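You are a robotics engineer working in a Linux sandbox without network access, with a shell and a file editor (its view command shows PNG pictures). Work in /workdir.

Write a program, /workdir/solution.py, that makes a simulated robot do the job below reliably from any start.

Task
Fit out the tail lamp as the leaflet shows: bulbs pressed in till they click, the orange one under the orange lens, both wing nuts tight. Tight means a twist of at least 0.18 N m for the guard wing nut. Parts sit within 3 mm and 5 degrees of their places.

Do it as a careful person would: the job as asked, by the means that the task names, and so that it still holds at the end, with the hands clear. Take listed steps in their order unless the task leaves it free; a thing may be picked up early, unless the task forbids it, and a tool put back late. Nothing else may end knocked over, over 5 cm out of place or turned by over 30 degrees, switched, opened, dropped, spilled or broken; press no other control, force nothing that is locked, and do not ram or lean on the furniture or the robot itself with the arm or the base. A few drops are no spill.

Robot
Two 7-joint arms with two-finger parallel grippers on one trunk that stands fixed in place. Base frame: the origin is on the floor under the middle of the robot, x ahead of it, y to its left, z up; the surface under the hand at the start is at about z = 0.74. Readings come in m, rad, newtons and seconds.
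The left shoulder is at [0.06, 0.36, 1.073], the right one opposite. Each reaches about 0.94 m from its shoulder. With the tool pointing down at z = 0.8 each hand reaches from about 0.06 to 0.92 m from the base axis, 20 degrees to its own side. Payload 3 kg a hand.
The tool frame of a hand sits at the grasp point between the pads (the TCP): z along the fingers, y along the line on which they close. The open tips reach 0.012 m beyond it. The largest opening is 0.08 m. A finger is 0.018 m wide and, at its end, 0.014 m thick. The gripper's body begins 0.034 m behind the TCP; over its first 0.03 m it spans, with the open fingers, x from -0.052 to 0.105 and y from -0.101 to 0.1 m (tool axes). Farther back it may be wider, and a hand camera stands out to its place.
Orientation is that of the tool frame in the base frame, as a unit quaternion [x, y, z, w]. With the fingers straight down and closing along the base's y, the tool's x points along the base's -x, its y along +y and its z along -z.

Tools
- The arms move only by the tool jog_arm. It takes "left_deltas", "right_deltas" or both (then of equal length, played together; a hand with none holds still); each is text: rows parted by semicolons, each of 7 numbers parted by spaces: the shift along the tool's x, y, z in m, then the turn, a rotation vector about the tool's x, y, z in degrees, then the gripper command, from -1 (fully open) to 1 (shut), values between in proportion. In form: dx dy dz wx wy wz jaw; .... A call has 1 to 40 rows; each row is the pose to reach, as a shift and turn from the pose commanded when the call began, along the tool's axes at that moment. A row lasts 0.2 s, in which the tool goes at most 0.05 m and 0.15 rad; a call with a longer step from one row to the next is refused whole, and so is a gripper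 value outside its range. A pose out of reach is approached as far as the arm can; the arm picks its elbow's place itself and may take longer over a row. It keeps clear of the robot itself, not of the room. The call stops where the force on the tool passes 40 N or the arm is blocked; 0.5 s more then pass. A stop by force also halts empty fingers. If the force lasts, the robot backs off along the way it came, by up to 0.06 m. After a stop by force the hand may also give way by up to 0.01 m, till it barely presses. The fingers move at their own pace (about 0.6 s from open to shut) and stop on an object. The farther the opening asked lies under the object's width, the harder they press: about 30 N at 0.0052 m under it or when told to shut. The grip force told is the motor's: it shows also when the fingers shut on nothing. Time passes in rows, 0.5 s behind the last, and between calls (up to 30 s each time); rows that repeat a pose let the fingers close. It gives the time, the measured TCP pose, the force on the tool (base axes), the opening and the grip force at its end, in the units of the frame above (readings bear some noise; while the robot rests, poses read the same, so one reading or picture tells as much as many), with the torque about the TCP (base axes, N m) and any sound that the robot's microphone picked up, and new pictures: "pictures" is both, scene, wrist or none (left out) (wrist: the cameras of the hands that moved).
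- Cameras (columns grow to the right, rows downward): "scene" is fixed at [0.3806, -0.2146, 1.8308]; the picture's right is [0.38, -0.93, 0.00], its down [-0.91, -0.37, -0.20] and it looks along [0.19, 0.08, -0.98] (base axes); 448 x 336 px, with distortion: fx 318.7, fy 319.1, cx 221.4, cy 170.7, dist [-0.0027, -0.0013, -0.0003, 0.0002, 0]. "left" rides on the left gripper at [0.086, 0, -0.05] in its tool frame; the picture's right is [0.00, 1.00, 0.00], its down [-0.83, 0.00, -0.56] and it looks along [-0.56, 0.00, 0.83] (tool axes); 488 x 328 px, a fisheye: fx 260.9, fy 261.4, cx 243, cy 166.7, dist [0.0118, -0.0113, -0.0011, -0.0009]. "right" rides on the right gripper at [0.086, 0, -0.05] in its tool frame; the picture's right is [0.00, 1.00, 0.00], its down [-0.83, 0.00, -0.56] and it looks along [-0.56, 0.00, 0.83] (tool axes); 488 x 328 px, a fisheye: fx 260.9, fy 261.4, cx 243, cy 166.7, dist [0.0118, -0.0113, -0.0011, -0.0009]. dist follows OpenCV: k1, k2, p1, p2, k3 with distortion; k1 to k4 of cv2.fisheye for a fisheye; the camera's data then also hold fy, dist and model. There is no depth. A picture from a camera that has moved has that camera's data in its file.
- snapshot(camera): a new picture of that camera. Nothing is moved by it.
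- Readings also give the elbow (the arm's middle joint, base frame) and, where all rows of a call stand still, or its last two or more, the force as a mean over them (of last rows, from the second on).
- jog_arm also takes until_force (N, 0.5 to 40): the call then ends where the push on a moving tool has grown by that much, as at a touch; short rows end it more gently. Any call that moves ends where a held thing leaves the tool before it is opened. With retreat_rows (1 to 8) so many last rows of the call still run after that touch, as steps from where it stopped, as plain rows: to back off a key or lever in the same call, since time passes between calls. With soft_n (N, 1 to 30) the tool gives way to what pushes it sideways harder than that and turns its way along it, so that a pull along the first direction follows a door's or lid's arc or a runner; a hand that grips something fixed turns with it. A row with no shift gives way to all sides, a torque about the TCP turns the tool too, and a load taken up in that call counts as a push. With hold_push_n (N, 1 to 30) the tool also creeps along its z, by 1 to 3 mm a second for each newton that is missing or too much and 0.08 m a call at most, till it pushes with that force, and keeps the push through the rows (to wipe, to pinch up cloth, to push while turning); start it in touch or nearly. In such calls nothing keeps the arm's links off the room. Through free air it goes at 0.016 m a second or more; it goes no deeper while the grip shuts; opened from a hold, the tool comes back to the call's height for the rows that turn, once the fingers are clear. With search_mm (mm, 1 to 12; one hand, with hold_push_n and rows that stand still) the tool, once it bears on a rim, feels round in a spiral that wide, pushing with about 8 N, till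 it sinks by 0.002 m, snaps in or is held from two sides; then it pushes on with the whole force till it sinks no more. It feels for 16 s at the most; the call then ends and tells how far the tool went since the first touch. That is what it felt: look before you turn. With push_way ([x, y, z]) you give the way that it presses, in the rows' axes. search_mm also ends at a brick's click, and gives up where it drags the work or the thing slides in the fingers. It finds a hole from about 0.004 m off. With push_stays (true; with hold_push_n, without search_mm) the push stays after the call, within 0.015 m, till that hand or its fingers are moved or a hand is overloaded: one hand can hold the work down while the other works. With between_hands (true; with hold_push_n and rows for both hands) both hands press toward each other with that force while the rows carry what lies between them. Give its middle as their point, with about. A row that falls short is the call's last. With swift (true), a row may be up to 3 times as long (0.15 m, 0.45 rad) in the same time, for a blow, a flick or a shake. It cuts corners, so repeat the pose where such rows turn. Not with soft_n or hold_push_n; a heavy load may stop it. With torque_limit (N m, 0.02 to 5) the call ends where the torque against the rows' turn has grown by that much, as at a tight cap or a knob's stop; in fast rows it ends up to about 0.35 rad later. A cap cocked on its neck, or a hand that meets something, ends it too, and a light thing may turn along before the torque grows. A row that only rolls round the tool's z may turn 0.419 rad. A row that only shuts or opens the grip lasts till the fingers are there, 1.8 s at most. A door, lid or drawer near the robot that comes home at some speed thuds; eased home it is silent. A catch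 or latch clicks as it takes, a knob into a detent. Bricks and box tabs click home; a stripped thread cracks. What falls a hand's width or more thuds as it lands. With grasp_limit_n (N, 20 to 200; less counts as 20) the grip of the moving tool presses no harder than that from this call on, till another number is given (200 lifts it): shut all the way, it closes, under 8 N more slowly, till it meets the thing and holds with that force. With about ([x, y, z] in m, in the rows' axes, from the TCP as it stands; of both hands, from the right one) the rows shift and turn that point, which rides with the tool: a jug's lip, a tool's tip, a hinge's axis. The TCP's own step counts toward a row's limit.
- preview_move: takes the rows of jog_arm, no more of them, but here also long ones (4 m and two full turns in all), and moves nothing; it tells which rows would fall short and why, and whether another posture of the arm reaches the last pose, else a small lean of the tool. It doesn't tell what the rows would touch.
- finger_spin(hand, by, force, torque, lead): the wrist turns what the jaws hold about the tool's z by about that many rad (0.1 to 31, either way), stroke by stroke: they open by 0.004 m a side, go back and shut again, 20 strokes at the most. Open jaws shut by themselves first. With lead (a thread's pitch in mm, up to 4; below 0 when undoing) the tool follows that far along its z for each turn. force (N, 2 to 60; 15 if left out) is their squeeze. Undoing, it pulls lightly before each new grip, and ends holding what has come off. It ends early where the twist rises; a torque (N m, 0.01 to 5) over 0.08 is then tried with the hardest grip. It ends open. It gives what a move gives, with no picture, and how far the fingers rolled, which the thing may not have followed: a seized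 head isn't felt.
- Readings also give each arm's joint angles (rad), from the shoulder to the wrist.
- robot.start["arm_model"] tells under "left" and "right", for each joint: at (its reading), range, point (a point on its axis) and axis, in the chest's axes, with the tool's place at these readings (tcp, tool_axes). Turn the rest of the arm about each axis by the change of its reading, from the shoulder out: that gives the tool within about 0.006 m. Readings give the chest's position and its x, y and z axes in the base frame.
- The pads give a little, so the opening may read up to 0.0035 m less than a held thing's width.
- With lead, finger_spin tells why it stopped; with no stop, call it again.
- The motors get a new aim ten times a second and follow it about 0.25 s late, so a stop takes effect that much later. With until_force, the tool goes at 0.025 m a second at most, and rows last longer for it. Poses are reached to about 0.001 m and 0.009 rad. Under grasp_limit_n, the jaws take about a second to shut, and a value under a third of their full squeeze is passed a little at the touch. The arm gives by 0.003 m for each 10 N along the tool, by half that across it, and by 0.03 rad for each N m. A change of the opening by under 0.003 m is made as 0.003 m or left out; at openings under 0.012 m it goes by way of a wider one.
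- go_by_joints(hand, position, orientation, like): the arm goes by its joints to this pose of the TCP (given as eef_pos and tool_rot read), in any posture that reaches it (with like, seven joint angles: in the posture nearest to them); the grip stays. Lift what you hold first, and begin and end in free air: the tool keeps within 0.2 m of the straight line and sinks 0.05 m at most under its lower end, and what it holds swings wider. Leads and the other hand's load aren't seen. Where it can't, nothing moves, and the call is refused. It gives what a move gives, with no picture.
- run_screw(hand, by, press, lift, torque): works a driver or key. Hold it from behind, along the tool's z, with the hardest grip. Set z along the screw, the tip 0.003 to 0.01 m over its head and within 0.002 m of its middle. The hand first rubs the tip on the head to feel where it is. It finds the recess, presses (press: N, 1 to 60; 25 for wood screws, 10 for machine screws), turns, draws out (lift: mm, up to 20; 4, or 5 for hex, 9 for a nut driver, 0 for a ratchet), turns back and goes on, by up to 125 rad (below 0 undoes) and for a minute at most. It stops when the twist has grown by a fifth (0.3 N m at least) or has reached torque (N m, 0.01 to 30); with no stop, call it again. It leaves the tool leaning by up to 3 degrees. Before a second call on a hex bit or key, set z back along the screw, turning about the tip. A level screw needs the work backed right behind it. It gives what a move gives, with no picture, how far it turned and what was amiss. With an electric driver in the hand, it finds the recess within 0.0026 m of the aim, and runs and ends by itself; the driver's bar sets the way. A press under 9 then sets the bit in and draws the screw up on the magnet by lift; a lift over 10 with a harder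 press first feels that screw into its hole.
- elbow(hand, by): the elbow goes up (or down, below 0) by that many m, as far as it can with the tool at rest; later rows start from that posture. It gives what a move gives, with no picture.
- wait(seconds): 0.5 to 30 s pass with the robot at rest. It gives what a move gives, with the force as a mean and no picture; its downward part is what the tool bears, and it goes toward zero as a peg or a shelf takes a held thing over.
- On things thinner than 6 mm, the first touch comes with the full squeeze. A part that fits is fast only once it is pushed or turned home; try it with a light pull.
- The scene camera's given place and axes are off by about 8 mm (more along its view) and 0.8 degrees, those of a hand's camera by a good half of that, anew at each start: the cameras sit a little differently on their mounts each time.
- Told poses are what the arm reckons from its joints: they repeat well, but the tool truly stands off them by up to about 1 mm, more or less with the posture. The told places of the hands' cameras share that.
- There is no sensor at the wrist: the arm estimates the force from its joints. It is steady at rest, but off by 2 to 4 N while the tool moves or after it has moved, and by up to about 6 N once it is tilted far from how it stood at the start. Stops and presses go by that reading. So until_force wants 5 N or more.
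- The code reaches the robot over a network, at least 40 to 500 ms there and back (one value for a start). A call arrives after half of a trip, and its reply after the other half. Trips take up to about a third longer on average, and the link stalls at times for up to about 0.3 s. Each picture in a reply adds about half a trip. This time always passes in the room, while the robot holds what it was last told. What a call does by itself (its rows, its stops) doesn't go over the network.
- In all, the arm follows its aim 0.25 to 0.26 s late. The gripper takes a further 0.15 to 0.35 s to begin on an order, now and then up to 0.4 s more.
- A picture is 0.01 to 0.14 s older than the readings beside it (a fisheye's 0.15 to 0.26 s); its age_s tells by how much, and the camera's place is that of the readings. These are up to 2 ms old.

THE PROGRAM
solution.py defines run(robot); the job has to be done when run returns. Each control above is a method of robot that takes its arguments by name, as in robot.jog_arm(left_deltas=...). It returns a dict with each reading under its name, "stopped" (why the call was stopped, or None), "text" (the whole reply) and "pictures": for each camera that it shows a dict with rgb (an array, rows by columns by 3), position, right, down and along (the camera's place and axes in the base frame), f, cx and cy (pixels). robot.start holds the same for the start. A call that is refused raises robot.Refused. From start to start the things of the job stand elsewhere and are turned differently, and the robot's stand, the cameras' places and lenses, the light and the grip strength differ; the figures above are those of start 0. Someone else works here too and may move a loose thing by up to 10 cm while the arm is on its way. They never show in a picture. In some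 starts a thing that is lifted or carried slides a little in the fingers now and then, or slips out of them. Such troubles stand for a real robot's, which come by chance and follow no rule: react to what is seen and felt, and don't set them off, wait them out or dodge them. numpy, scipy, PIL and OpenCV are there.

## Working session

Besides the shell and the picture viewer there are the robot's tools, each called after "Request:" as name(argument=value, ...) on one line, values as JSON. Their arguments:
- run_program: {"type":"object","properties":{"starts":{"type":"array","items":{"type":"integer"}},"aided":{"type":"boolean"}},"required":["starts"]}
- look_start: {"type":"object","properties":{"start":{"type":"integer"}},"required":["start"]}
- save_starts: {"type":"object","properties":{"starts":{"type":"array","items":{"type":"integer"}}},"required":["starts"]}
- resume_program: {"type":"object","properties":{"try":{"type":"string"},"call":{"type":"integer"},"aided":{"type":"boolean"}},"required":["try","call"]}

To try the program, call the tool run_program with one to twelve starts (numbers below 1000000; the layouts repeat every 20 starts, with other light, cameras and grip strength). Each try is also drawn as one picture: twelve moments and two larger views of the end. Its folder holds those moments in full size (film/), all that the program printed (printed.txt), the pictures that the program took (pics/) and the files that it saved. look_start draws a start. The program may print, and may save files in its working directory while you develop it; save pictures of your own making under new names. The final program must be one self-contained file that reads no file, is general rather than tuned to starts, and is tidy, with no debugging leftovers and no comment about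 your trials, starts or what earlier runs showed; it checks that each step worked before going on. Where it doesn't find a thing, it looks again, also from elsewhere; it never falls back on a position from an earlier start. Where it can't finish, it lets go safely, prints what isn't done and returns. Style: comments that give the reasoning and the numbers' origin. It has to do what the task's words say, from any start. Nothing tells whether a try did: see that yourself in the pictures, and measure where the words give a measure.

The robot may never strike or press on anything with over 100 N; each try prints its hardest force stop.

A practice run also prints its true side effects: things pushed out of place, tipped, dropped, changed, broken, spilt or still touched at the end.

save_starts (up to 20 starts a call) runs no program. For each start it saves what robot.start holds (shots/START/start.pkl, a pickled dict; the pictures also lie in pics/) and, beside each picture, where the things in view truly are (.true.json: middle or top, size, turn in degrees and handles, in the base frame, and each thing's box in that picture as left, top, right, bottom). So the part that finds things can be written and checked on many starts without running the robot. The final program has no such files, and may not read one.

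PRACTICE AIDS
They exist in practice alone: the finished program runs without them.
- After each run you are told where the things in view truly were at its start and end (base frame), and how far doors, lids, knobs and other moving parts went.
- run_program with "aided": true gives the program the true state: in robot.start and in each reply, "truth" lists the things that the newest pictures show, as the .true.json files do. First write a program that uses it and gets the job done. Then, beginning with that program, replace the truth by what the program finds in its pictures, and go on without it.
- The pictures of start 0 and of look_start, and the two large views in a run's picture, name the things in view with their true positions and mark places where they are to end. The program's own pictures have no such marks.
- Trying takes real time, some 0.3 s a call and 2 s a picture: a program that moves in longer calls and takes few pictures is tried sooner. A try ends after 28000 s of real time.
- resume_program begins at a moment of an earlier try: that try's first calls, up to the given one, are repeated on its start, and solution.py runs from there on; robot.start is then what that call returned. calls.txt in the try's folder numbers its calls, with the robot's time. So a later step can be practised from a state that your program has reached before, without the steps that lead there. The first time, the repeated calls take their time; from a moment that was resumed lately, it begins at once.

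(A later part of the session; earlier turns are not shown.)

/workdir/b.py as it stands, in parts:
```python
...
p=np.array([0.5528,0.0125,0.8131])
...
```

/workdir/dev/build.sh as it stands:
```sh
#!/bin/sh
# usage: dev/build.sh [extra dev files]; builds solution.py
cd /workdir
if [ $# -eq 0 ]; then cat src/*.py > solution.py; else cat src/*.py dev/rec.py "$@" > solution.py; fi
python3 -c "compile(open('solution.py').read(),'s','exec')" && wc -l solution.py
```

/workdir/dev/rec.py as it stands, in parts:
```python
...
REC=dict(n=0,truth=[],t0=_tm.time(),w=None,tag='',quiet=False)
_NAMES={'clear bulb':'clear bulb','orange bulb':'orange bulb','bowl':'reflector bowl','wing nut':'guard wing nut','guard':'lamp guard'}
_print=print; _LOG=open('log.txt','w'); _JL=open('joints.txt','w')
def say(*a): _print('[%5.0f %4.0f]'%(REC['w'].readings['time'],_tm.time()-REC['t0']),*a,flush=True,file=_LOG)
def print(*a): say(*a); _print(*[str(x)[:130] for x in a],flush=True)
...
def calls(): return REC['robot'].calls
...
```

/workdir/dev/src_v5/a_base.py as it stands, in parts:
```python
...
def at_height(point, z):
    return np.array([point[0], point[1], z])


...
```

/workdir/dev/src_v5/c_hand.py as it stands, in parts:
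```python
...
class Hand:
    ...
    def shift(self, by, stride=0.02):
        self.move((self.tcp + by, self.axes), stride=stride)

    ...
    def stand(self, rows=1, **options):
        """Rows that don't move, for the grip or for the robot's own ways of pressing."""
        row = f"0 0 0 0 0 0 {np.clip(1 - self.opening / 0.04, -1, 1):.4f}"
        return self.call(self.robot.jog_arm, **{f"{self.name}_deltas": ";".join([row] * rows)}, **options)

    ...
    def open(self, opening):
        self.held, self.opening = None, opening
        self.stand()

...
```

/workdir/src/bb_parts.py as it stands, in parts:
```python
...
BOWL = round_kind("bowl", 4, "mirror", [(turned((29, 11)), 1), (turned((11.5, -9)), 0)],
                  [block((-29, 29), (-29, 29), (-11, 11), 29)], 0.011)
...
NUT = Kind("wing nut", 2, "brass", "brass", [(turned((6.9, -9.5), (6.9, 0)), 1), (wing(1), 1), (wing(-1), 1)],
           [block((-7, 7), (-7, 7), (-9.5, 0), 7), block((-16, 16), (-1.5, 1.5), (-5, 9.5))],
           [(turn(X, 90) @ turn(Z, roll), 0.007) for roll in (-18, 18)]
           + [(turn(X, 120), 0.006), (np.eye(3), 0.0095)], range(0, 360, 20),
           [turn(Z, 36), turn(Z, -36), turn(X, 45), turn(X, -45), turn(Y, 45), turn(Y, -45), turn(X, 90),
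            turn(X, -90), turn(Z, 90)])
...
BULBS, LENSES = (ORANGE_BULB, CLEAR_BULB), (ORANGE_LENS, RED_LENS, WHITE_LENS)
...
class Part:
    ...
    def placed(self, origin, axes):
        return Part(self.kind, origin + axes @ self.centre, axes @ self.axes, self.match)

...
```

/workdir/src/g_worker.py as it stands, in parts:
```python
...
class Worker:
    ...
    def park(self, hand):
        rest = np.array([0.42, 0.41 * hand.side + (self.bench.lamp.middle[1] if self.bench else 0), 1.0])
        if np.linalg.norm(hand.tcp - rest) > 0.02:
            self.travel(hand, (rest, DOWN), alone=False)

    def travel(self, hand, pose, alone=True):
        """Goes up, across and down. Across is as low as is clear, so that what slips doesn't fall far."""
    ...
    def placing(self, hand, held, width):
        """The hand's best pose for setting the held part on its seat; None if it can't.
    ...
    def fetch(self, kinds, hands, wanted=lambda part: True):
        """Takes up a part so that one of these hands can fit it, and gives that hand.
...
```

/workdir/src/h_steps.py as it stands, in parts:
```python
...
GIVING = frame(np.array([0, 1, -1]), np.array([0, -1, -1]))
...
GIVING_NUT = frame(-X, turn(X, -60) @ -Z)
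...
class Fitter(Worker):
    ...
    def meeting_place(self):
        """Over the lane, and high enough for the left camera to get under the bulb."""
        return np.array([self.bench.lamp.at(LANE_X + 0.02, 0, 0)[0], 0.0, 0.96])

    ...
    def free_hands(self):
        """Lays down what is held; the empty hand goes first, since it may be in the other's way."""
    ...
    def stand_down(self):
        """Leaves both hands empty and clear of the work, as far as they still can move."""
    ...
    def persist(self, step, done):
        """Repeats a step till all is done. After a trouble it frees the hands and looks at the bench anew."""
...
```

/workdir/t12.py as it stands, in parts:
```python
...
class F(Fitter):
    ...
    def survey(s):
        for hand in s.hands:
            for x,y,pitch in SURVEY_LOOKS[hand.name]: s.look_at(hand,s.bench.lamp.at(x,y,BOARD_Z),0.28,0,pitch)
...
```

View /workdir/start0/pics/000_scene.png

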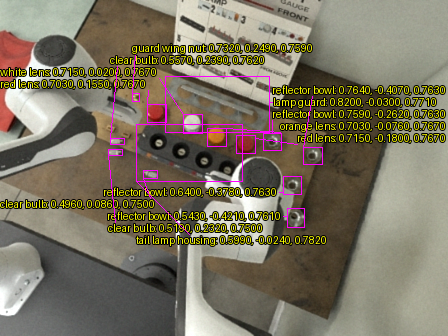

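```bash
cd /workdir && grep -n -B8 -A3 "slipped" runs/028_start29/log.txt | cut -c1-220 | head -30; grep -n "^56[0-9] " runs/028_start29/joints.txt | cut -c1-330; echo; grep -l slipped runs/0*/log.txt; for r in 36 37; do grep -n -B6 -A2 "slipped" runs/028_start$r/log.txt | cut -c1-220 | head -24; done
```

```text
140-[  913 1244]   hand_over call 534
141-[  932 1266]     shut right 0.0307 25.7 z 0.9632 F [4.6, 3.5, 1.8]
142-[  935 1269]   lay_down right wing nut lean 20 call 545
143-[  948 1282]     lowered right over -0.4 xy err [ 0.7 -0.1] at [ 0.4236 -0.002   0.7591]
144-[  962 1293]   inspect left ['wing nut at [ 0.4237 -0.0039  0.7495] tilt 0 m0.84 roll 0 | err [-0.3 -0.9  0.5] true tilt 0 yaw 10.0']
145-[  962 1293]   pick left wing nut call 559 tcp [ 0.4237 -0.0039  0.7625] lean 0 open 16 w 3 cost 0.0 feel 0
146-[  972 1301]     shut left 0.0027 25.3 z 0.7625 F [1.2, 1.4, -0.3]
147-[  974 1304]    stopped: stopped in row 3 (left hand): the held thing left the tool; the commanded pose is now the measured one call 566
148:[  976 1304] Trouble: the wing nut slipped out of the left hand.
149-[  976 1304] RECOVER call 566
150-[  976 1305]    heard thud call 567
151-[ 1006 1330] survey missing [('wing nut', 1)] call 585
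458:560 964 l 2 [ 0.424 -0.002  0.824] j [ 43.  20.   2. 134.  -1.  26. -44.] el [0.2  0.23 1.34] []
459:561 967 l 99 [ 0.424 -0.004  0.803] j [  43.   23.    2.  134.   -2.   23. -122.] el [0.21 0.22 1.33] []
460:563 971 l 13 [ 0.424 -0.004  0.762] j [  43.   30.    2.  132.   -3.   19. -121.] el [0.22 0.2  1.31] []
461:564 972 l 1 [ 0.424 -0.004  0.762] j [  43.   30.    2.  132.   -3.   19. -121.] el [0.22 0.2  1.31] []
462:565 974 l 3 [ 0.423 -0.004  0.792] j [  42.   25.    3.  133.   -3.   22. -121.] el [0.21 0.22 1.33] []
463:566 976 l 3 [ 0.423 -0.004  0.867] j [  40.   14.    5.  135.   -2.   31. -121.] el [0.17 0.25 1.36] []
464:567 977 l 1 [ 0.423 -0.004  0.867] j [  40.   14.    5.  135.   -2.   31. -121.] el [0.17 0.25 1.36] []
465:568 978 l 3 [ 0.423 -0.004  0.907] j [  40.    9.    5.  134.   -1.   37. -122.] el [0.15 0.27 1.37] []
466:569 980 l 2 [ 0.423 -0.004  0.907] j [  40.    9.    5.  134.   -1.   37. -122.] el [0.15 0.27 1.37] []

runs/022_start4/log.txt
runs/028_start29/log.txt
runs/028_start36/log.txt
147-[ 1040 2074] == set_in bowl call 619
148-[ 1050 2082]   inspect right ['bowl at [ 0.4237 -0.1097  0.751 ] tilt 0 m0.66 | err [-0.3  0.3  0. ] true tilt 0 yaw -95.0']
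149-[ 1050 2083]   pick right bowl call 624 tcp [ 0.4237 -0.1097  0.766 ] lean 0 open 70 w 57 cost 0.0 feel 0
150-[ 1061 2090]     shut right 0.0563 25.1 z 0.7652 F [-1.7, 0.3, 1.7]
151-[ 1067 2097]     hold moved [2.6 0.3 3.6] 0.2 deg bowl at [0.5508 0.0116 0.8278] tilt 0 m0.70 | err [-2.2 -1.4  1.8] true tilt 0 yaw -86.0
152-[ 1067 2100]    stopped: stopped in row 2 (right hand): the held thing left the tool; the commanded pose is now the measured one call 636
153:[ 1068 2100] Trouble: the bowl slipped out of the right hand.
154-[ 1068 2100] RECOVER call 636
155-[ 1086 2117] survey missing [('bowl', 1), ('clear bulb', 1)] call 654
```

```bash
cd /workdir && grep -n -B7 -A4 "slipped" runs/022_start4/log.txt | cut -c1-220 | head -30; cat runs/028_start29/printed.txt | tail -12 | cut -c1-250; ls runs/028_start29 | grep -v -E "look_|state_"; python3 dev/brief.py 028_start32 028_start37 | cut -c1-400
```

```text
183-[ 1027 1485]     shut left 0.0146 23.2 z 0.7528 F [-1.6, -2.0, 0.5]
184-[ 1028 1487]   lay_down left wing nut lean 0 call 654
185-[ 1035 1496]     lowered left over -0.1 xy err [-0.1  0.1] at [0.4234 0.2396 0.7528]
186-[ 1043 1505]   inspect left ['wing nut at [0.4264 0.232  0.7469] tilt 90 m0.86 | err [ 0.4 -1.  -0.1] true tilt 90 yaw -94.0']
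187-[ 1043 1505]   pick left wing nut call 666 tcp [0.4204 0.2323 0.753 ] lean 0 open 42 w 30 cost 1.0 feel 3
188-[ 1050 1511]     shut left 0.0292 22.4 z 0.7526 F [0.5, -1.5, 0.6]
189-[ 1050 1511]    stopped: stopped in row 2 (left hand): the held thing left the tool; the commanded pose is now the measured one call 671
190:[ 1051 1511] Trouble: the wing nut slipped out of the left hand.
191-[ 1051 1511] RECOVER call 671
192-[ 1072 1532] survey missing [('orange bulb', 1), ('clear bulb', 1)] call 688
193-[ 1072 1532] == start_nut  call 688
194-[ 1083 1542]   inspect left ['wing nut at [0.4187 0.2329 0.7463] tilt 122 m0.77 | err [-0.3 -1.1  0.3] true tilt 120 yaw -79.0']
Trouble: the wing nut slipped out of the left hand.
Trouble: no wing nut lies as it is needed.
Trouble: no wing nut lies as it is needed.
Trouble: no wing nut lies as it is needed.
GAVE UP wing nut
END 855
calls.txt
film
film.png
joints.txt
log.txt
pics
printed.txt
solution.py
028_start32 
  bulb 0[1. 1.4] 1[-1. -1.2] over -7.7 snap pressed z0.8031 
  bulb 12[1.4 1.2] 12[-0.8 -0.6] over -8.0 snap pressed z0.8038 
  bulb 163[ 0.8 -0. ] 162[-1. -0.4] over -6.4 snap pressed z0.8051 
  bulb 34[1.2 1. ] 34[-0.2 -1.2] over -8.5 snap pressed z0.8029 bowl 0.4 bowl 0.7 
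  !483 inspect right LOST bowl at [ 0.5953 -0.3374  0.763 ] tilt 0 m0.85 | err [-83.7  12.6   0. ] true tilt 0 yaw -5 bowl 0.9 bowl 0.5 lens 0.3 lens 0.4 lens 0.5 lens -0.3 guard -0.1 
  start_nut -8.1 nut seen [-0.2 -0.8 -1.2] err [-1.1 0. -1.4]  turned 12.4 w 0.0099 Tz 0.4 
  start_nut -7.9 nut seen [-0.9 -0.1 0.2] err [-0. -0.2 0.4]  turned 11.2 w 0.0144 Tz 0.75 
  !1275 END 788 [ 1275 3353]
028_start37 
  !81 REFUSED go_by_joints it found no way there; nothing moved after call 51 (array([ 18.,  23.,  -2., 138.,   2.,  
  bulb 101[ 0.6 -1.2] 101[1.6 0.8] over -1.8 search[-1  0 -8] snap pressed z0.8037 
  !182 REFUSED go_by_joints it found no way there; nothing moved after call 109 (array([ 10.,  21.,  -1., 142.,   1., 
  bulb 9[-0. -1.6] 9[0.4 1.2] over -7.8 snap pressed z0.804 
  !283 REFUSED go_by_joints it found no way there; nothing moved after call 165 (array([ 10.,  21.,  -1., 142.,   1., 
  bulb 9[ 0.8 -1. ] 10[1.2 1.4] over -2.0 search[-1  0 -9] snap pressed z0.8031 
  bulb 168[-0.4 -0.6] 169[0.6 1.6] over -7.5 snap pressed z0.8038 bowl 0.0 bowl 10.2 search[-1 -1  0] 
  !535 Trouble: the bowl is no longer where it was seen. bowl 0.1 
  !595 Trouble: the right hand can't look at the bowl. 
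  !615 Trouble: the right hand can't look at the bowl. 
  !637 Trouble: the right hand can't look at the bowl. 
  !637 GAVE UP bowl lens 4.1 search[0 0 0] lens 0.6 lens 4.4 search[-1  0  0] lens 0.5 guard 16.2 search[ 1  0 -1] 
  start_nut -7.9 nut seen [-1.3 0.4 -0.8] err [ 0.7 0.3 -0.5]  turned 12.4 w 0.0095 Tz 0.68 
  start_nut 0.3 search[ 0  2 -8] nut seen [ 0.1 0.9 -0.5] err [-0.2 1.2 -0.5]  
  !1463 stopped: stopped in row 3 (right hand): the torque grew by the amount asked; the commanded pose is now the mea turned 11.2 w 0.0133 Tz 0.54 
  !1470 END 889 [ 1470 3409]
```

```bash
cd /workdir && cat t12.py | head -80; grep -c "press_home\|lowered right.*0.822" runs/02[2348]*/log.txt | head -30; grep -h "pressed" runs/02[2348]*/log.txt | wc -l;  grep -h "heard snap" runs/02[2348]*/log.txt | wc -l
```

```text
exec(open('dev/ld.py').read())
START=pickle.load(open(sorted(glob.glob('shots/*/start.pkl'))[0],'rb'))
class Mock:
    Refused=KeyError
    def __init__(s): s.start=START; s.r=dict(START); s.n=0; s.grip=0.02
    def setpose(s,n,p,R,j=None):
        h=getattr(s.w,n); s.r[n+'_eef_pos']=list(p); s.r[n+'_tool_rot']=Rotation.from_matrix(R).as_quat()
        if j is None:
            j=h.posture((np.array(p),R))
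            if j is None: print('   !! unreachable',n,p,angle_between(R[:,2],-Z)); j=s.r[n+'_joint angles']
        s.r[n+'_joint angles']=j
        if abs(j[4])>1.9 or j[5]<-0.1 or abs(j[2])>0.1: print('   ! posture',n,np.degrees(j).round(),np.array(p))
    def jog_arm(s,**k):
        s.n+=1
        for n in ('left','right'):
            if n+'_deltas' in k:
                h=getattr(s.w,n); row=np.array(k[n+'_deltas'].split(';')[-1].split(),float)
                s.setpose(n,h.tcp+h.axes@row[:3],h.axes@Rotation.from_rotvec(row[3:6],degrees=True).as_matrix())
                s.r[n+'_gripper_width']=(1-row[6])*0.04 if row[6]<0.999 else (s.grip if h.width>s.grip+0.001 and not h.held else h.width)
        return dict(s.r)
    def go_by_joints(s,hand,position,orientation,like):
        s.n+=1; s.setpose(hand,position,Rotation.from_quat(orientation).as_matrix(),np.array(like)); return dict(s.r)
class F(Fitter):
    def look(s,h): return type('V',(),dict(place=h.tcp+h.axes@CAMERA_AT))
    def survey(s):
        for hand in s.hands:
            for x,y,pitch in SURVEY_LOOKS[hand.name]: s.look_at(hand,s.bench.lamp.at(x,y,BOARD_Z),0.28,0,pitch)
    def inspect(s,hand,part):
        s.close_views(hand,part)
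        if part.kind is NUT and 3<part.tilt<30:
            part.axes=frame(part.axes[:,0],Z); part.centre[2]=s.bench.surface(part.centre)+0.0095
        elif part.kind is NUT and part.tilt>30 and part.hull[:,2].min()-s.bench.surface(part.centre)>0.0005: part.centre[2]-=part.hull[:,2].min()-s.bench.surface(part.centre)
        return [p for p in s.bench.loose if level_distance(p.centre,part.centre)<0.06]
    def pick(s,hand,part,g):
        hand.robot.grip=g.width; s.log+=' '+part.kind.name[:5]+'/'+hand.name[0]+'%.0f,%.0f'%(g.width*1000,angle_between(g.axes[:,2],-Z))
        super().pick(hand,part,g)
    def lay_down(s,h,n,a=None):
        t=time.time(); super().lay_down(h,n,a); p=s.bench.loose[-1]; s.log+='>(%.2f,%.2f t%.0f %.1fs)'%(*(p.centre-s.bench.lamp.middle)[:2],p.tilt,time.time()-t)
    def hand_over(s,giving,f):
        s.right.robot.grip=0.031 if f is by_tips else 0.019; super().hand_over(giving,f)
    def plug_in(s):
        h=s.right; seat,pl=s.bench.seat(h.held.kind),s.placing(h,h.held,h.width); s.lower(h,pl.pose,0.008); s.bench.fitted.append(seat); s.let_go(h,0.007); return True
    def fit_nut(s):
        seat=s.bench.seat(NUT); s.stand_nut_up(s.nut_hand(seat)); h=s.fetch((NUT,),[s.nut_hand(seat)],standing); s.lower(h,(seat.at(0.02*Z),tool(h.easy_yaw(seat.centre)+90))); s.let_go(h); s.close_views(h,seat); s.bench.fitted.append(seat)
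def refine(p,*a): return Part(p.kind,p.centre,p.axes,1.0)
Hand.look=lambda s:None
Fitter.confirm=lambda s,h,seat:s.bench.fitted.append(seat)
def find_blade(*a): return BLADE_TIP*Z,np.eye(180)[40]
for f in sorted(glob.glob('v/state_*.pkl')):
    if len(sys.argv)>1 and f[8:-4] not in sys.argv[1:]: continue
    H,yaw,ps=pickle.load(open(f,'rb')); m=Mock(); w=m.w=F(m); w.log=''; t0=time.time()
    w.bench=Bench(Lamp(H,yaw)); w.bench.loose=[Part(KINDS[k],c,a) for k,c,a in ps]; w.survey()
    for kinds,step in {BULBS:w.fit_bulb,(BOWL,):lambda:w.set_in((BOWL,)),LENSES:lambda:w.set_in(LENSES),(GUARD,):lambda:w.set_in((GUARD,)),(NUT,):w.fit_nut}.items():
        try:
            while any(map(w.unfitted,kinds)): step()
        except Trouble as e: w.log+=' TROUBLE %s'%e; w.left.held=w.right.held=None
        w.log+=' |'; w.log=__import__('re').sub(r' (clear|orang|bowl|red l|white)/[lr]\d+,\d+(?=[ |])','',w.log)
    print(f[8:-4],'%.0fs %d calls'%(time.time()-t0,m.n),w.log,flush=True)
runs/022_start0/log.txt:0
runs/022_start1/log.txt:0
runs/022_start2/log.txt:1
runs/022_start4/log.txt:0
runs/022_start7/log.txt:0
runs/022_start9/log.txt:0
runs/023_start0/log.txt:0
runs/024_start0/log.txt:0
runs/024_start1/log.txt:0
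runs/024_start12/log.txt:0
runs/024_start17/log.txt:0
runs/024_start5/log.txt:0
runs/024_start9/log.txt:0
runs/028_start28/log.txt:0
runs/028_start29/log.txt:0
runs/028_start32/log.txt:0
runs/028_start33/log.txt:0
runs/028_start36/log.txt:2
runs/028_start37/log.txt:0
43
49
```

```bash
cd /workdir && sed -n 1,45p runs/028_start33/log.txt | cut -c1-170; sed -n 14,62p runs/028_start33/joints.txt | cut -c1-130
```

```text
[   33   26] lamp [0.6525 0.0202 0.7736] 0.13 bias [1.657  0.5435 0.    ]
[   33   26] == fit_bulb  call 23
[   50   47] survey missing [] call 38
[   62   55]   inspect left ['clear bulb at [0.5587 0.3849 0.75  ] tilt 90 m0.91 | err [-0.3 -0.1 -0. ] true tilt 90 yaw -66.0']
[   62   55]   pick left clear bulb call 43 tcp [0.5532 0.3826 0.756 ] lean 0 open 28 w 19 cost 0.0 feel 0
[   71   61]     shut left 0.0192 23.1 z 0.7557 F [1.1, -0.1, -0.2]
[   72   63]   hand_over call 50
[   87   81]     shut right 0.0188 29.3 z 0.9715 F [2.5, -1.6, 4.8]
[   93   88]     blade 34 [-0.4  1.8] 0.22/0.016
[   96   93]     blade 35 [ 0.4 -0.4] 0.19/0.016
[  115  117]     lowered right over -7.2 xy err [ 0.1 -0.3] at [0.6524 0.0622 0.8131]
[  118  145]    heard snap call 80
[  120  150]     pressed [0.6524 0.062  0.8042] F [-2.8, -1.3, 4.4]
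[  122  155] == fit_bulb  call 83
[  131  164]   inspect left ['clear bulb at [0.4965 0.2326 0.75  ] tilt 90 m0.84 | err [-2.5 -0.4 -0. ] true tilt 90 yaw 35.0']
[  131  165]   pick left clear bulb call 88 tcp [0.4947 0.2351 0.756 ] lean 0 open 28 w 19 cost 0.0 feel 0
[  140  171]     shut left 0.0188 22.7 z 0.7560 F [1.2, 1.5, -0.3]
[  141  172]   lay_down left clear bulb lean False call 94
[  147  179]     lowered left over 0.1 xy err [-0.4 -0.1] at [0.4721 0.2627 0.756 ]
[  156  187]   inspect left ['clear bulb at [0.4717 0.2592 0.75  ] tilt 90 m0.86 | err [-1.3  0.2 -0. ] true tilt 90 yaw -5.0']
[  156  187]   pick left clear bulb call 103 tcp [0.4712 0.2532 0.756 ] lean 0 open 28 w 19 cost 0.0 feel 0
[  166  195]     shut left 0.0192 22.9 z 0.7563 F [-0.2, 0.1, 1.3]
[  167  196]   hand_over call 110
[  167  197]    REFUSED go_by_joints it found no way there; nothing moved after call 110 (array([ 14.,  18.,   0., 150.,   1.,  13.,  98.]), array([  31.,   13.,    0.,  
[  185  220]     shut right 0.0188 29.1 z 0.9719 F [-1.2, -0.6, 4.1]
[  191  227]     blade 124 [0.6 0.6] 0.13/0.010
[  194  232]     blade 123 [ 0.8 -0.6] 0.15/0.011
[  207  250]     lowered right over -7.5 xy err [ 0.1 -0.6] at [ 0.6531 -0.0214  0.8131]
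[  211  276]    heard snap call 138
[  212  281]     pressed [ 0.6533 -0.0211  0.8031] F [-0.9, 2.0, -0.6]
[  214  286] == fit_bulb  call 141
[  223  294]   inspect left ['clear bulb at [0.6842 0.4072 0.762 ] tilt 90 m0.87 | err [-0.8  0.2 -0. ] true tilt 90 yaw -151.0']
[  223  294]   pick left clear bulb call 146 tcp [0.6827 0.4098 0.768 ] lean 0 open 28 w 19 cost 0.0 feel 0
[  234  306]     shut left 0.0188 22.5 z 0.7680 F [2.6, 0.5, 1.4]
[  235  308]   lay_down left clear bulb lean False call 152
[  242  317]     lowered left over -0.2 xy err [0.3 0.2] at [0.5188 0.34   0.7561]
[  251  325]   inspect left ['clear bulb at [0.5223 0.3362 0.75  ] tilt 90 m0.86 | err [-1.7  0.2 -0. ] true tilt 90 yaw -91.0']
[  251  325]   pick left clear bulb call 162 tcp [0.5283 0.3361 0.756 ] lean 0 open 28 w 19 cost 0.0 feel 0
[  262  333]     shut left 0.0192 22.3 z 0.7561 F [-0.1, 0.2, 0.2]
[  263  334]   hand_over call 168
[  277  350]     shut right 0.0186 29.0 z 0.9715 F [3.5, -0.9, 4.3]
[  283  357]     blade 28 [-0.   1.8] 0.20/0.022
[  287  361]     blade 28 [ 0.6 -1.6] 0.16/0.021
[  304  382]     lowered right over -7.8 xy err [-0.1  0. ] at [ 0.6526 -0.1055  0.8131]
[  308  406]    heard snap call 197
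24 35 l 99 [0.648 0.292 0.947] j [ 6. 27. -0. 97.  2. 76.  5.] el [0.27 0.34 1.32] []
26 36 l 99 [0.738 0.311 0.938] j [ 5. 34. -1. 89.  1. 63.  3.] el [0.3  0.34 1.29] []
28 38 l 99 [0.569 0.08  0.947] j [ 26.  23.   0. 103.   9.  72.  22.] el [0.24 0.27 1.33] []
30 41 l 99 [0.732 0.071 0.934] j [23. 41. -0. 78.  0. 61. 23.] el [0.31 0.25 1.26] []
32 44 l 99 [0.422 0.431 1.   ] j [-11. -26.  -0. 157.  -0.  50. -11.] el [-0.    0.35  1.39] []
33 47 r 99 [ 0.731 -0.009  0.933] j [28. 47. -0. 69.  0. 65. 28.] el [ 0.31 -0.23  1.23] []
35 49 r 99 [ 0.718 -0.301  0.939] j [ 5. 30. -0. 95.  1. 59.  5.] el [ 0.29 -0.34  1.31] []
37 50 r 99 [ 0.618 -0.3    0.947] j [  5.  21.   0. 106.   2.  73.   5.] el [ 0.25 -0.34  1.34] []
39 57 r 99 [ 0.42 -0.39  1.  ] j [ -4. -28.  -1. 158.  -1.  50.  -4.] el [-0.01 -0.36  1.39] []
40 59 l 99 [0.561 0.384 0.824] j [ -5.  19.   2. 137.  -1.  24. -44.] el [0.24 0.37 1.35] []
42 62 l 99 [0.561 0.387 0.824] j [ -1.  19.  -2. 137.   1.  25.  45.] el [0.24 0.37 1.35] []
44 64 l 2 [0.561 0.387 0.824] j [ -1.  19.  -2. 137.   1.  25.  45.] el [0.24 0.37 1.35] []
45 65 l 99 [0.554 0.383 0.796] j [ -2.  22.  -0. 137.  -0.  21.  21.] el [0.26 0.37 1.33] []
46 66 l 2 [0.555 0.383 0.796] j [ -3.  22.   0. 137.   0.  20.  21.] el [0.26 0.37 1.33] []
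48 70 l 13 [0.555 0.383 0.756] j [ -3.  29.  -0. 136.   0.  15.  20.] el [0.28 0.37 1.31] []
49 71 l 1 [0.555 0.383 0.756] j [ -3.  29.  -0. 136.   0.  15.  20.] el [0.28 0.37 1.31] []
50 72 l 3 [0.555 0.383 0.786] j [ -2.  24.  -0. 137.   0.  19.  20.] el [0.26 0.37 1.33] []
51 76 l 99 [0.544 0.    0.96 ] j [  28.   13.    3.  125.   70.   40. -116.] el [0.19 0.29 1.36] []
52 78 r 2 [ 0.42 -0.39  1.  ] j [ -4. -28.  -1. 158.  -1.  50.  -4.] el [-0.01 -0.35  1.39] []
53 81 r 99 [ 0.542 -0.112  1.064] j [  17.   -4.    0.  131.   57.   54. -109.] el [ 0.12 -0.34  1.39] []
54 82 r 4 [ 0.542 -0.044  0.996] j [  21.    6.    5.  129.   65.   44. -113.] el [ 0.16 -0.31  1.38] []
55 83 r 2 [ 0.542 -0.044  0.996] j [  21.    6.    5.  129.   65.   44. -113.] el [ 0.16 -0.31  1.38] []
56 86 r 10 [ 0.542 -0.02   0.972] j [  22.   10.    7.  127.   68.   41. -115.] el [ 0.18 -0.3   1.37] []
57 87 r 1 [ 0.542 -0.02   0.972] j [  22.   10.    7.  127.   68.   41. -115.] el [ 0.18 -0.3   1.37] []
58 88 l 1 [0.544 0.001 0.96 ] j [  28.   13.    3.  125.   70.   40. -116.] el [0.19 0.29 1.36] []
59 90 l 6 [0.544 0.043 0.96 ] j [  25.   10.    1.  128.   69.   42. -118.] el [0.18 0.3  1.37] []
60 91 r 2 [ 0.542 -0.014  0.974] j [  23.   10.    7.  126.   68.   40. -114.] el [ 0.18 -0.3   1.37] []
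61 93 l 9 [0.545 0.041 0.98 ] j [  11.   26.    2.  128.  106.   94. -154.] el [0.27 0.32 1.32] []
63 96 r 10 [ 0.543 -0.014  0.974] j [ 27.  10.   3. 126.  69.  41.  66.] el [ 0.18 -0.29  1.37] []
64 96 r 1 [ 0.543 -0.014  0.974] j [ 27.  10.   3. 126.  69.  41.  65.] el [ 0.18 -0.29  1.37] []
66 98 l 3 [0.544 0.122 1.   ] j [   5.   21.   -3.  131.   98.  100. -152.] el [0.25 0.35 1.34] []
67 102 l 99 [0.421 0.431 1.   ] j [-11. -26.  -0. 156.  -0.  50. -11.] el [-0.    0.35  1.39] []
68 107 r 99 [0.653 0.062 0.848] j [ 34.  47.   2.  81.  -2.  52. -88.] el [ 0.3  -0.2   1.23] []
69 108 r 2 [0.652 0.062 0.833] j [ 34.  48.   2.  81.  -2.  51. -88.] el [ 0.3  -0.2   1.22] []
70 109 r 2 [0.652 0.063 0.833] j [ 34.  48.   3.  81.  -2.  50. -89.] el [ 0.3  -0.2   1.22] []
71 110 r 2 [0.653 0.062 0.833] j [ 34.  48.   2.  81.  -2.  50. -88.] el [ 0.3  -0.2   1.22] []
72 111 r 2 [0.652 0.062 0.834] j [ 34.  48.   2.  81.  -3.  51. -88.] el [ 0.3  -0.19  1.22] []
73 112 r 2 [0.653 0.062 0.832] j [ 34.  48.   3.  81.  -2.  50. -89.] el [ 0.3  -0.2   1.22] []
74 115 r 12 [0.652 0.062 0.806] j [ 34.  51.   3.  81.  -3.  48. -88.] el [ 0.31 -0.19  1.21] []
75 116 r 1 [0.652 0.062 0.806] j [ 34.  51.   3.  81.  -3.  48. -88.] el [ 0.31 -0.19  1.21] []
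76 116 r 1 [0.652 0.062 0.806] j [ 34.  51.   3.  81.  -3.  48. -88.] el [ 0.31 -0.19  1.21] []
77 117 r 1 [0.653 0.062 0.806] j [ 34.  51.   3.  81.  -3.  48. -88.] el [ 0.31 -0.19  1.21] []
78 118 r 1 [0.653 0.062 0.806] j [ 34.  51.   3.  81.  -3.  48. -88.] el [ 0.31 -0.19  1.21] []
79 118 r 1 [0.653 0.062 0.806] j [ 34.  51.   3.  81.  -3.  48. -88.] el [ 0.31 -0.19  1.21] []
80 120 r 1 [0.652 0.062 0.804] j [ 34.  52.   3.  80.  -3.  48. -88.] el [ 0.31 -0.19  1.21] []
81 120 r 1 [0.652 0.062 0.804] j [ 33.  51.   3.  81.  -3.  48. -88.] el [ 0.31 -0.19  1.21] []
82 121 r 1 [0.652 0.062 0.803] j [ 33.  51.   3.  81.  -3.  48. -88.] el [ 0.31 -0.19  1.21] []
83 122 r 3 [0.652 0.061 0.844] j [ 33.  47.   3.  82.  -3.  51. -88.] el [ 0.3  -0.2   1.23] []
84 126 r 99 [ 0.42 -0.39  1.  ] j [ -4. -28.  -1. 158.  -1.  50.  -4.] el [-0.01 -0.36  1.39] []
```

```bash
cd /workdir && cp -r src dev/src_v6 && cat > dev/drop.py <<'EOF'
@guarded
def run(robot):
    f=Fitter(robot)
    f.persist(f.find_lamp, lambda: f.calibrated)
    def truth(name):
        o=robot.snapshot(camera='scene'); REC['robot'].calls+=1
        return [(np.array(t['centre']),t['tilt'],t) for t in o['truth'] if t['name']==name]
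    def drop(h,label):
        name=_NAMES.get(h.held.kind.name,h.held.kind.name); c=h.held.placed(h.tcp,h.axes).centre
        before=[p for p,_,_ in truth(name) if np.linalg.norm(p-c)>0.015]
        h.heard=''; h.open(h.width+0.012); h.stand(10); heard=h.heard; h.shift(0.05*Z); f.park(h)
        new=[(p,t,d) for p,t,d in truth(name) if all(np.linalg.norm(p-q)>0.003 for q in before)]
        _print(label,name[:9],'%.2f'%c[2],heard,[(np.round((p-c)[:2]*1000).astype(int).tolist(),p[2],t) for p,t,d in new][:2],flush=True)
        say('DROP',label,name,new)
        f.survey()
    for kinds,z in ((BULBS,0.96),(BULBS,0.83),(BULBS,0.96),(BULBS,0.83),((NUT,),0.96),((NUT,),0.83),((BOWL,),0),(LENSES,0),((BOWL,),0.84),(LENSES,0.86)):
        try:
            h=f.fetch(kinds,[f.left] if kinds[0] in (*BULBS,NUT) else f.hands)
            if z==0:
                pl=f.placing(h,h.held,h.width); f.travel(h,(pl.tcp+0.04*Z,pl.axes)); drop(h,'seat')
            else:
                f.travel(h,(at_height(f.meeting_place(),z),GIVING if kinds is BULBS else GIVING_NUT if kinds[0] is NUT else h.axes)); drop(h,'lane')
        except Trouble as t:
            print('T',t)
            try: f.free_hands(); f.survey()
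            except Trouble as t: print('TT',t)
    f.stand_down(); print('END',calls())
EOF
dev/build.sh dev/drop.py
```

```text
1805 solution.py
```

Request:
run_program(starts=[5,10,14,15], aided=true)

```text
start 5: the program ran to its end; ended at 712 s after 428 calls; force stops 0; side effects: none; picture: runs/030_start5/film.png
truly, at the start (base frame, m): lamp guard middle [0.87, -0.03, 0.771], turned -90.0 degrees; reflector bowl middle [0.665, -0.279, 0.763], turned -7.0 degrees; orange lens middle [0.765, -0.08, 0.767], turned -90.0 degrees; reflector bowl middle [0.604, -0.364, 0.763], turned 26.0 degrees; red lens middle [0.758, 0.171, 0.767], turned -65.0 degrees; reflector bowl middle [0.817, -0.298, 0.763], turned 102.0 degrees; red lens middle [0.765, -0.18, 0.767], turned -90.0 degrees; reflector bowl middle [0.734, -0.411, 0.763], turned -139.0 degrees; white lens middle [0.765, 0.02, 0.767], turned -90.0 degrees; orange bulb middle [0.573, 0.225, 0.75], turned -79.0 degrees; clear bulb middle [0.639, 0.335, 0.762], turned -82.0 degrees; clear bulb middle [0.617, 0.266, 0.762], turned -151.0 degrees; clear bulb middle [0.714, 0.45, 0.75], turned 77.0 degrees; guard wing nut middle [0.841, 0.202, 0.759], turned -58.0 degrees; guard wing nut middle [0.895, 0.194, 0.759], turned -84.0 degrees; tail lamp housing middle [0.649, -0.024, 0.782], turned -90.0 degrees
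truly, at the end (base frame, m): lamp guard middle [0.87, -0.03, 0.771], turned -90.0 degrees; reflector bowl middle [0.665, -0.279, 0.763], turned -7.0 degrees; orange lens middle [0.765, -0.08, 0.767], turned -90.0 degrees; reflector bowl middle [0.653, 0.096, 0.773], turned 29.0 degrees; red lens middle [0.758, 0.171, 0.767], turned -65.0 degrees; reflector bowl middle [0.817, -0.298, 0.763], turned 102.0 degrees; red lens middle [0.653, 0.012, 0.801], turned -84.0 degrees; reflector bowl middle [0.538, 0.001, 0.751], turned -138.0 degrees; white lens middle [0.541, 0.033, 0.769], turned -94.0 degrees; orange bulb middle [0.573, 0.225, 0.75], turned -79.0 degrees; clear bulb middle [0.542, -0.172, 0.75], turned -1.0 degrees; clear bulb middle [0.615, 0.266, 0.762], turned 167.0 degrees; clear bulb middle [0.531, -0.116, 0.75], turned -6.0 degrees; guard wing nut middle [0.578, -0.001, 0.747], turned 96.0 degrees; guard wing nut middle [0.895, 0.196, 0.759], turned -84.0 degrees
lane clear bul 0.96 thud [([-1, -162], np.float64(0.75), 90)]
lane clear bul 0.83  [([-116, 43], np.float64(0.75), 90)]
lane clear bul 0.96 thud [([-144, -204], np.float64(0.75), 90)]
lane clear bul 0.83  [([-12, -108], np.float64(0.75), 90)]
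lane guard win 0.96 thud [([-86, -67], np.float64(0.747), 90)]
lane guard win 0.83  [([35, 7], np.float64(0.747), 90)]
seat reflector 0.83  [([0, 0], np.float64(0.773), 0)]
seat red lens 0.84  [([0, 0], np.float64(0.801), 0)]
lane reflector 0.83  [([-4, 0], np.float64(0.751), 0)]
lane white len 0.85  [([-2, 33], np.float64(0.769), 34)]
END 426

start 10: the program ran to its end; ended at 774 s after 435 calls; force stops 0; side effects: lamp bulb1 on the floor; picture: runs/030_start10/film.png
truly, at the start (base frame, m): lamp guard middle [0.82, -0.03, 0.771], turned -90.0 degrees; reflector bowl middle [0.493, -0.286, 0.751], turned 47.0 degrees; orange lens middle [0.715, -0.08, 0.767], turned -90.0 degrees; reflector bowl middle [0.595, -0.404, 0.763], turned 22.0 degrees; red lens middle [0.705, 0.134, 0.767], turned -6.0 degrees; reflector bowl middle [0.829, -0.275, 0.763], turned -19.0 degrees; red lens middle [0.711, -0.168, 0.767], turned 12.0 degrees; reflector bowl middle [0.748, -0.378, 0.763], turned -20.0 degrees; white lens middle [0.725, 0.034, 0.767], turned 163.0 degrees; orange bulb middle [0.653, 0.194, 0.762], turned -76.0 degrees; clear bulb middle [0.635, 0.318, 0.762], turned 161.0 degrees; clear bulb middle [0.535, 0.312, 0.757], turned 152.0 degrees; clear bulb middle [0.529, 0.226, 0.75], turned -76.0 degrees; guard wing nut middle [0.785, 0.208, 0.759], turned -50.0 degrees; guard wing nut middle [0.678, 0.348, 0.759], turned -116.0 degrees; tail lamp housing middle [0.599, -0.024, 0.782], turned -90.0 degrees
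truly, at the end (base frame, m): 
lane clear bul 0.96 thud [([-3, -171], np.float64(0.75), 90)]
lane clear bul 0.83  [([18, -108], np.float64(0.75), 90)]
T the clear bulb is no longer where it was seen
lane clear bul 0.83  [([38, -54], np.float64(0.75), 90), ([8, -115], np.float64(0.75), 90)]
lane guard win 0.96 thudthud, thud, thud [([39, -54], np.float64(0.751), 14)]
lane guard win 0.83  []
seat reflector 0.83  []
seat red lens 0.84  []
lane reflector 0.82  []
lane white len 0.85  []
END 434

start 14: the program ran to its end; ended at 876 s after 474 calls; force stops 0; side effects: none; picture: runs/030_start14/film.png
truly, at the start (base frame, m): lamp guard middle [0.77, -0.03, 0.771], turned -90.0 degrees; reflector bowl middle [0.479, -0.284, 0.758], turned -14.0 degrees; orange lens middle [0.665, -0.08, 0.767], turned -90.0 degrees; reflector bowl middle [0.468, -0.398, 0.757], turned 2.0 degrees; red lens middle [0.665, 0.12, 0.767], turned -90.0 degrees; reflector bowl middle [0.619, -0.403, 0.763], turned -103.0 degrees; red lens middle [0.665, -0.18, 0.767], turned -90.0 degrees; reflector bowl middle [0.751, -0.28, 0.763], turned -29.0 degrees; white lens middle [0.665, 0.02, 0.767], turned -90.0 degrees; orange bulb middle [0.468, -0.02, 0.75], turned -56.0 degrees; clear bulb middle [0.471, 0.362, 0.75], turned -166.0 degrees; clear bulb middle [0.56, 0.288, 0.762], turned -171.0 degrees; clear bulb middle [0.529, 0.339, 0.762], turned 179.0 degrees; guard wing nut middle [0.621, 0.338, 0.759], turned 127.0 degrees; guard wing nut middle [0.641, 0.272, 0.759], turned 19.0 degrees; tail lamp housing middle [0.549, -0.024, 0.782], turned -90.0 degrees
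truly, at the end (base frame, m): lamp guard middle [0.77, -0.03, 0.771], turned -90.0 degrees; reflector bowl middle [0.479, -0.284, 0.758], turned -14.0 degrees; orange lens middle [0.665, -0.08, 0.767], turned -90.0 degrees; reflector bowl middle [0.468, -0.398, 0.757], turned 2.0 degrees; red lens middle [0.665, 0.12, 0.767], turned -90.0 degrees; reflector bowl middle [0.553, 0.096, 0.773], turned -100.0 degrees; red lens middle [0.413, -0.012, 0.77], turned -75.0 degrees; reflector bowl middle [0.442, 0.002, 0.754], turned -25.0 degrees; white lens middle [0.553, -0.154, 0.804], turned -109.0 degrees; orange bulb middle [0.453, -0.102, 0.75], turned -174.0 degrees; clear bulb middle [0.471, 0.362, 0.75], turned -166.0 degrees; clear bulb middle [0.56, 0.288, 0.762], turned -171.0 degrees; clear bulb middle [0.402, -0.572, 0.75], turned -64.0 degrees; guard wing nut middle [0.477, 0.007, 0.747], turned -107.0 degrees; guard wing nut middle [0.641, 0.272, 0.759], turned 19.0 degrees
lane clear bul 0.96 thud, thud [([-17, -159], np.float64(0.75), 90)]
lane orange bu 0.83  [([5, -95], np.float64(0.75), 90)]
lane clear bul 0.96 thud [([-40, -562], np.float64(0.75), 90)]
lane orange bu 0.83  [([9, -94], np.float64(0.75), 90)]
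lane guard win 0.96 thud [([-68, -155], np.float64(0.746), 120)]
lane guard win 0.83  [([30, 15], np.float64(0.746), 120)]
seat reflector 0.83  [([-1, 0], np.float64(0.773), 0)]
seat white len 0.84  [([0, 2], np.float64(0.805), 14)]
lane reflector 0.82  [([0, 1], np.float64(0.754), 6)]
lane red lens 0.85  [([-29, -11], np.float64(0.77), 39)]
END 472

start 15: the program ran to its end; ended at 687 s after 407 calls; force stops 0; side effects: none; picture: runs/030_start15/film.png
truly, at the start (base frame, m): lamp guard middle [0.77, -0.03, 0.771], turned -90.0 degrees; reflector bowl middle [0.453, -0.33, 0.751], turned -56.0 degrees; orange lens middle [0.665, -0.08, 0.767], turned -90.0 degrees; reflector bowl middle [0.555, -0.406, 0.763], turned 16.0 degrees; red lens middle [0.675, 0.149, 0.767], turned 5.0 degrees; reflector bowl middle [0.777, -0.283, 0.763], turned 129.0 degrees; red lens middle [0.665, -0.18, 0.767], turned -90.0 degrees; reflector bowl middle [0.656, -0.37, 0.763], turned 0.0 degrees; white lens middle [0.665, 0.02, 0.767], turned -90.0 degrees; orange bulb middle [0.462, 0.22, 0.75], turned 66.0 degrees; clear bulb middle [0.485, 0.263, 0.757], turned -162.0 degrees; clear bulb middle [0.563, 0.203, 0.762], turned -34.0 degrees; clear bulb middle [0.587, 0.244, 0.762], turned -47.0 degrees; guard wing nut middle [0.709, 0.355, 0.759], turned 138.0 degrees; guard wing nut middle [0.702, 0.303, 0.759], turned 55.0 degrees; tail lamp housing middle [0.549, -0.024, 0.782], turned -90.0 degrees
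truly, at the end (base frame, m): lamp guard middle [0.77, -0.03, 0.771], turned -90.0 degrees; reflector bowl middle [0.443, 0.001, 0.751], turned -56.0 degrees; orange lens middle [0.665, -0.08, 0.767], turned -90.0 degrees; reflector bowl middle [0.555, -0.406, 0.763], turned 16.0 degrees; red lens middle [0.675, 0.149, 0.767], turned 5.0 degrees; reflector bowl middle [0.777, -0.283, 0.763], turned 129.0 degrees; red lens middle [0.444, 0.004, 0.777], turned -90.0 degrees; reflector bowl middle [0.553, 0.096, 0.773], turned -8.0 degrees; white lens middle [0.553, -0.156, 0.801], turned -96.0 degrees; orange bulb middle [0.462, 0.22, 0.75], turned 66.0 degrees; clear bulb middle [0.454, -0.231, 0.75], turned 3.0 degrees; clear bulb middle [0.563, 0.203, 0.762], turned -34.0 degrees; clear bulb middle [0.587, 0.244, 0.762], turned -47.0 degrees; guard wing nut middle [0.39, 0.012, 0.747], turned 109.0 degrees; guard wing nut middle [0.642, 0.215, 0.758], turned 118.0 degrees
lane clear bul 0.96 thud [([10, -223], np.float64(0.75), 90)]
T a move was refused: it found no way there; nothing moved
T a move was refused: it found no way there; nothing moved
T a move was refused: it found no way there; nothing moved
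T the wing nut slipped out of the left hand
lane guard win 0.83  [([-53, 19], np.float64(0.747), 90)]
seat reflector 0.83  [([1, -2], np.float64(0.773), 0)]
seat white len 0.84  [([0, 0], np.float64(0.801), 0)]
lane reflector 0.82  [([0, 0], np.float64(0.751), 0)]
lane red lens 0.85  [([1, 4], np.float64(0.777), 0)]
END 397
```

```bash
cd /workdir; grep -E "REFUSED|^.{13}T |slipped|survey|stopped" runs/030_start15/log.txt | cut -c1-260 | head -24; grep -B7 "T the wing nut slipped" runs/030_start15/log.txt | cut -c1-200; for s in 5 10 14; do echo $s; grep -E "survey|LOST|no longer" runs/030_start$s/log.txt | cut -c1-120 | uniq -f3 | tr '\n' ';' | sed 's/survey missing//g'; echo; done
```

```text
[   58   53] survey missing [] call 38
[  118  107]    REFUSED go_by_joints it found no way there; nothing moved after call 66 (array([ 38.,  14.,   1., 157.,   1.,   9.,  74.]), array([  39.,    1.,    0.,  140.,   80.,   34., -120.]))
[  156  141] survey missing [] call 90
[  175  157]    REFUSED go_by_joints it found no way there; nothing moved after call 96 (array([ 54.,  45.,   2.,  88.,  -2.,  47., -44.]), array([ 58.,  48.,  -0.,  88., -17.,  44.,   6.]))
[  175  157]    REFUSED go_by_joints it found no way there; nothing moved after call 96 (array([ 54.,  45.,   2.,  88.,  -2.,  47., -44.]), array([ 56.,  47.,   1.,  88., -10.,  45., -19.]))
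[  177  158]    REFUSED go_by_joints it found no way there; nothing moved after call 97 (array([ 54.,  46.,   2.,  88.,  -7.,  47., -30.]), array([ 56.,  47.,   1.,  88., -10.,  45., -19.]))
[  177  158] T a move was refused: it found no way there; nothing moved
[  199  176] survey missing [] call 115
[  223  195]    REFUSED go_by_joints it found no way there; nothing moved after call 125 (array([ 56.,  46.,  -1.,  87.,   0.,  47., -45.]), array([ 58.,  48.,  -0.,  88., -17.,  43.,   5.]))
[  223  196]    REFUSED go_by_joints it found no way there; nothing moved after call 125 (array([ 56.,  46.,  -1.,  87.,   0.,  47., -45.]), array([ 57.,  47.,  -0.,  88.,  -9.,  45., -20.]))
[  225  197]    REFUSED go_by_joints it found no way there; nothing moved after call 126 (array([ 55.,  46.,   1.,  88.,  -5.,  46., -32.]), array([ 57.,  47.,  -0.,  88.,  -9.,  45., -20.]))
[  225  197] T a move was refused: it found no way there; nothing moved
[  248  215] survey missing [] call 144
[  267  231]    REFUSED go_by_joints it found no way there; nothing moved after call 150 (array([ 56.,  46.,  -1.,  88.,   1.,  46., -45.]), array([ 58.,  48.,  -0.,  88., -17.,  43.,   5.]))
[  267  231]    REFUSED go_by_joints it found no way there; nothing moved after call 150 (array([ 56.,  46.,  -1.,  88.,   1.,  46., -45.]), array([ 57.,  47.,  -1.,  88.,  -8.,  45., -20.]))
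[  268  232]    REFUSED go_by_joints it found no way there; nothing moved after call 151 (array([ 56.,  46.,   0.,  88.,  -5.,  46., -32.]), array([ 57.,  47.,  -1.,  88.,  -8.,  45., -20.]))
[  268  232] T a move was refused: it found no way there; nothing moved
[  292  251] survey missing [] call 169
[  315  275]    stopped: stopped (left hand): the held thing left the tool; the commanded pose is now the measured one call 180
[  318  275] T the wing nut slipped out of the left hand
[  340  298] survey missing [] call 198
[  445  398] survey missing [] call 253
[  505  450] survey missing [('bowl', 1)] call 288
[  564  506] survey missing [('white lens', 1), ('bowl', 1)] call 324
[  268  232] T a move was refused: it found no way there; nothing moved
[  268  232] RECOVER call 151
[  292  251] survey missing [] call 169
[  300  257]   inspect left ['wing nut at [0.7014 0.3021 0.7589] tilt 90 m0.88 roll 19 | err [-0.6 -0.9 -0.1] true tilt 90 yaw 55.0']
[  300  257]   pick left wing nut call 173 tcp [0.6999 0.3017 0.7663] lean 9 open 28 w 17 cost 0.0 feel 0
[  314  267]     shut left 0.017 21.7 z 0.7668 F [0.5, -0.3, 2.0]
[  315  275]    stopped: stopped (left hand): the held thing left the tool; the commanded pose is now the measured one call 180
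[  318  275] T the wing nut slipped out of the left hand
5
[   60   55]  [] call 38;[  118  107]  [] call 72;[  214  187]  [] call 127;[  268  228]  [] call 160;[  336  283]  [] call 200;[  391  334]  [] call 235;[  467  403]  [] call 278;[  530  459]  [('bowl', 1)] call 314;[  589  518]  [('red lens', 1), ('bowl', 1)] call 352;[  647  577]  [('red lens', 1), ('bowl', 1)] call 387;[  706  650]  [('red lens', 1), ('bowl', 1)] call 425;
10
[   62   59]  [] call 38;[  128  113]  [] call 72;[  226  200]  [] call 125;[  292  250] T the clear bulb is no longer where it was seen;[  321  273]  [] call 176;[  388  329]  [] call 216;[  446  380]  [('clear bulb', 1)] call 249;[  511  441]  [('clear bulb', 1)] call 285;[  583  504]  [('bowl', 1), ('clear bulb', 1)] call 325;[  646  565]  [('red lens', 1), ('bowl', 1), ('clear bulb', 1)] call 363;[  710  625]  [('red lens', 1), ('bowl', 2), ('clear bulb', 1)] call 398;[  768  684]  [('red lens', 1), ('bowl', 2), ('clear bulb', 1)] call 433;
14
[   62   56]  [] call 38;[  130  109]  [] call 75;[  203  165]  [] call 115;[  270  216]  [] call 152;[  384  311]  [] call 210;[  486  405]  [] call 260;[  606  502]  [] call 322;[  680  570]  [('bowl', 1)] call 362;[  742  630]  [('white lens', 1), ('bowl', 1)] call 397;[  808  692]  [('white lens', 1), ('bowl', 1)] call 433;[  870  760]  [('white lens', 1), ('bowl', 2)] call 471;
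```

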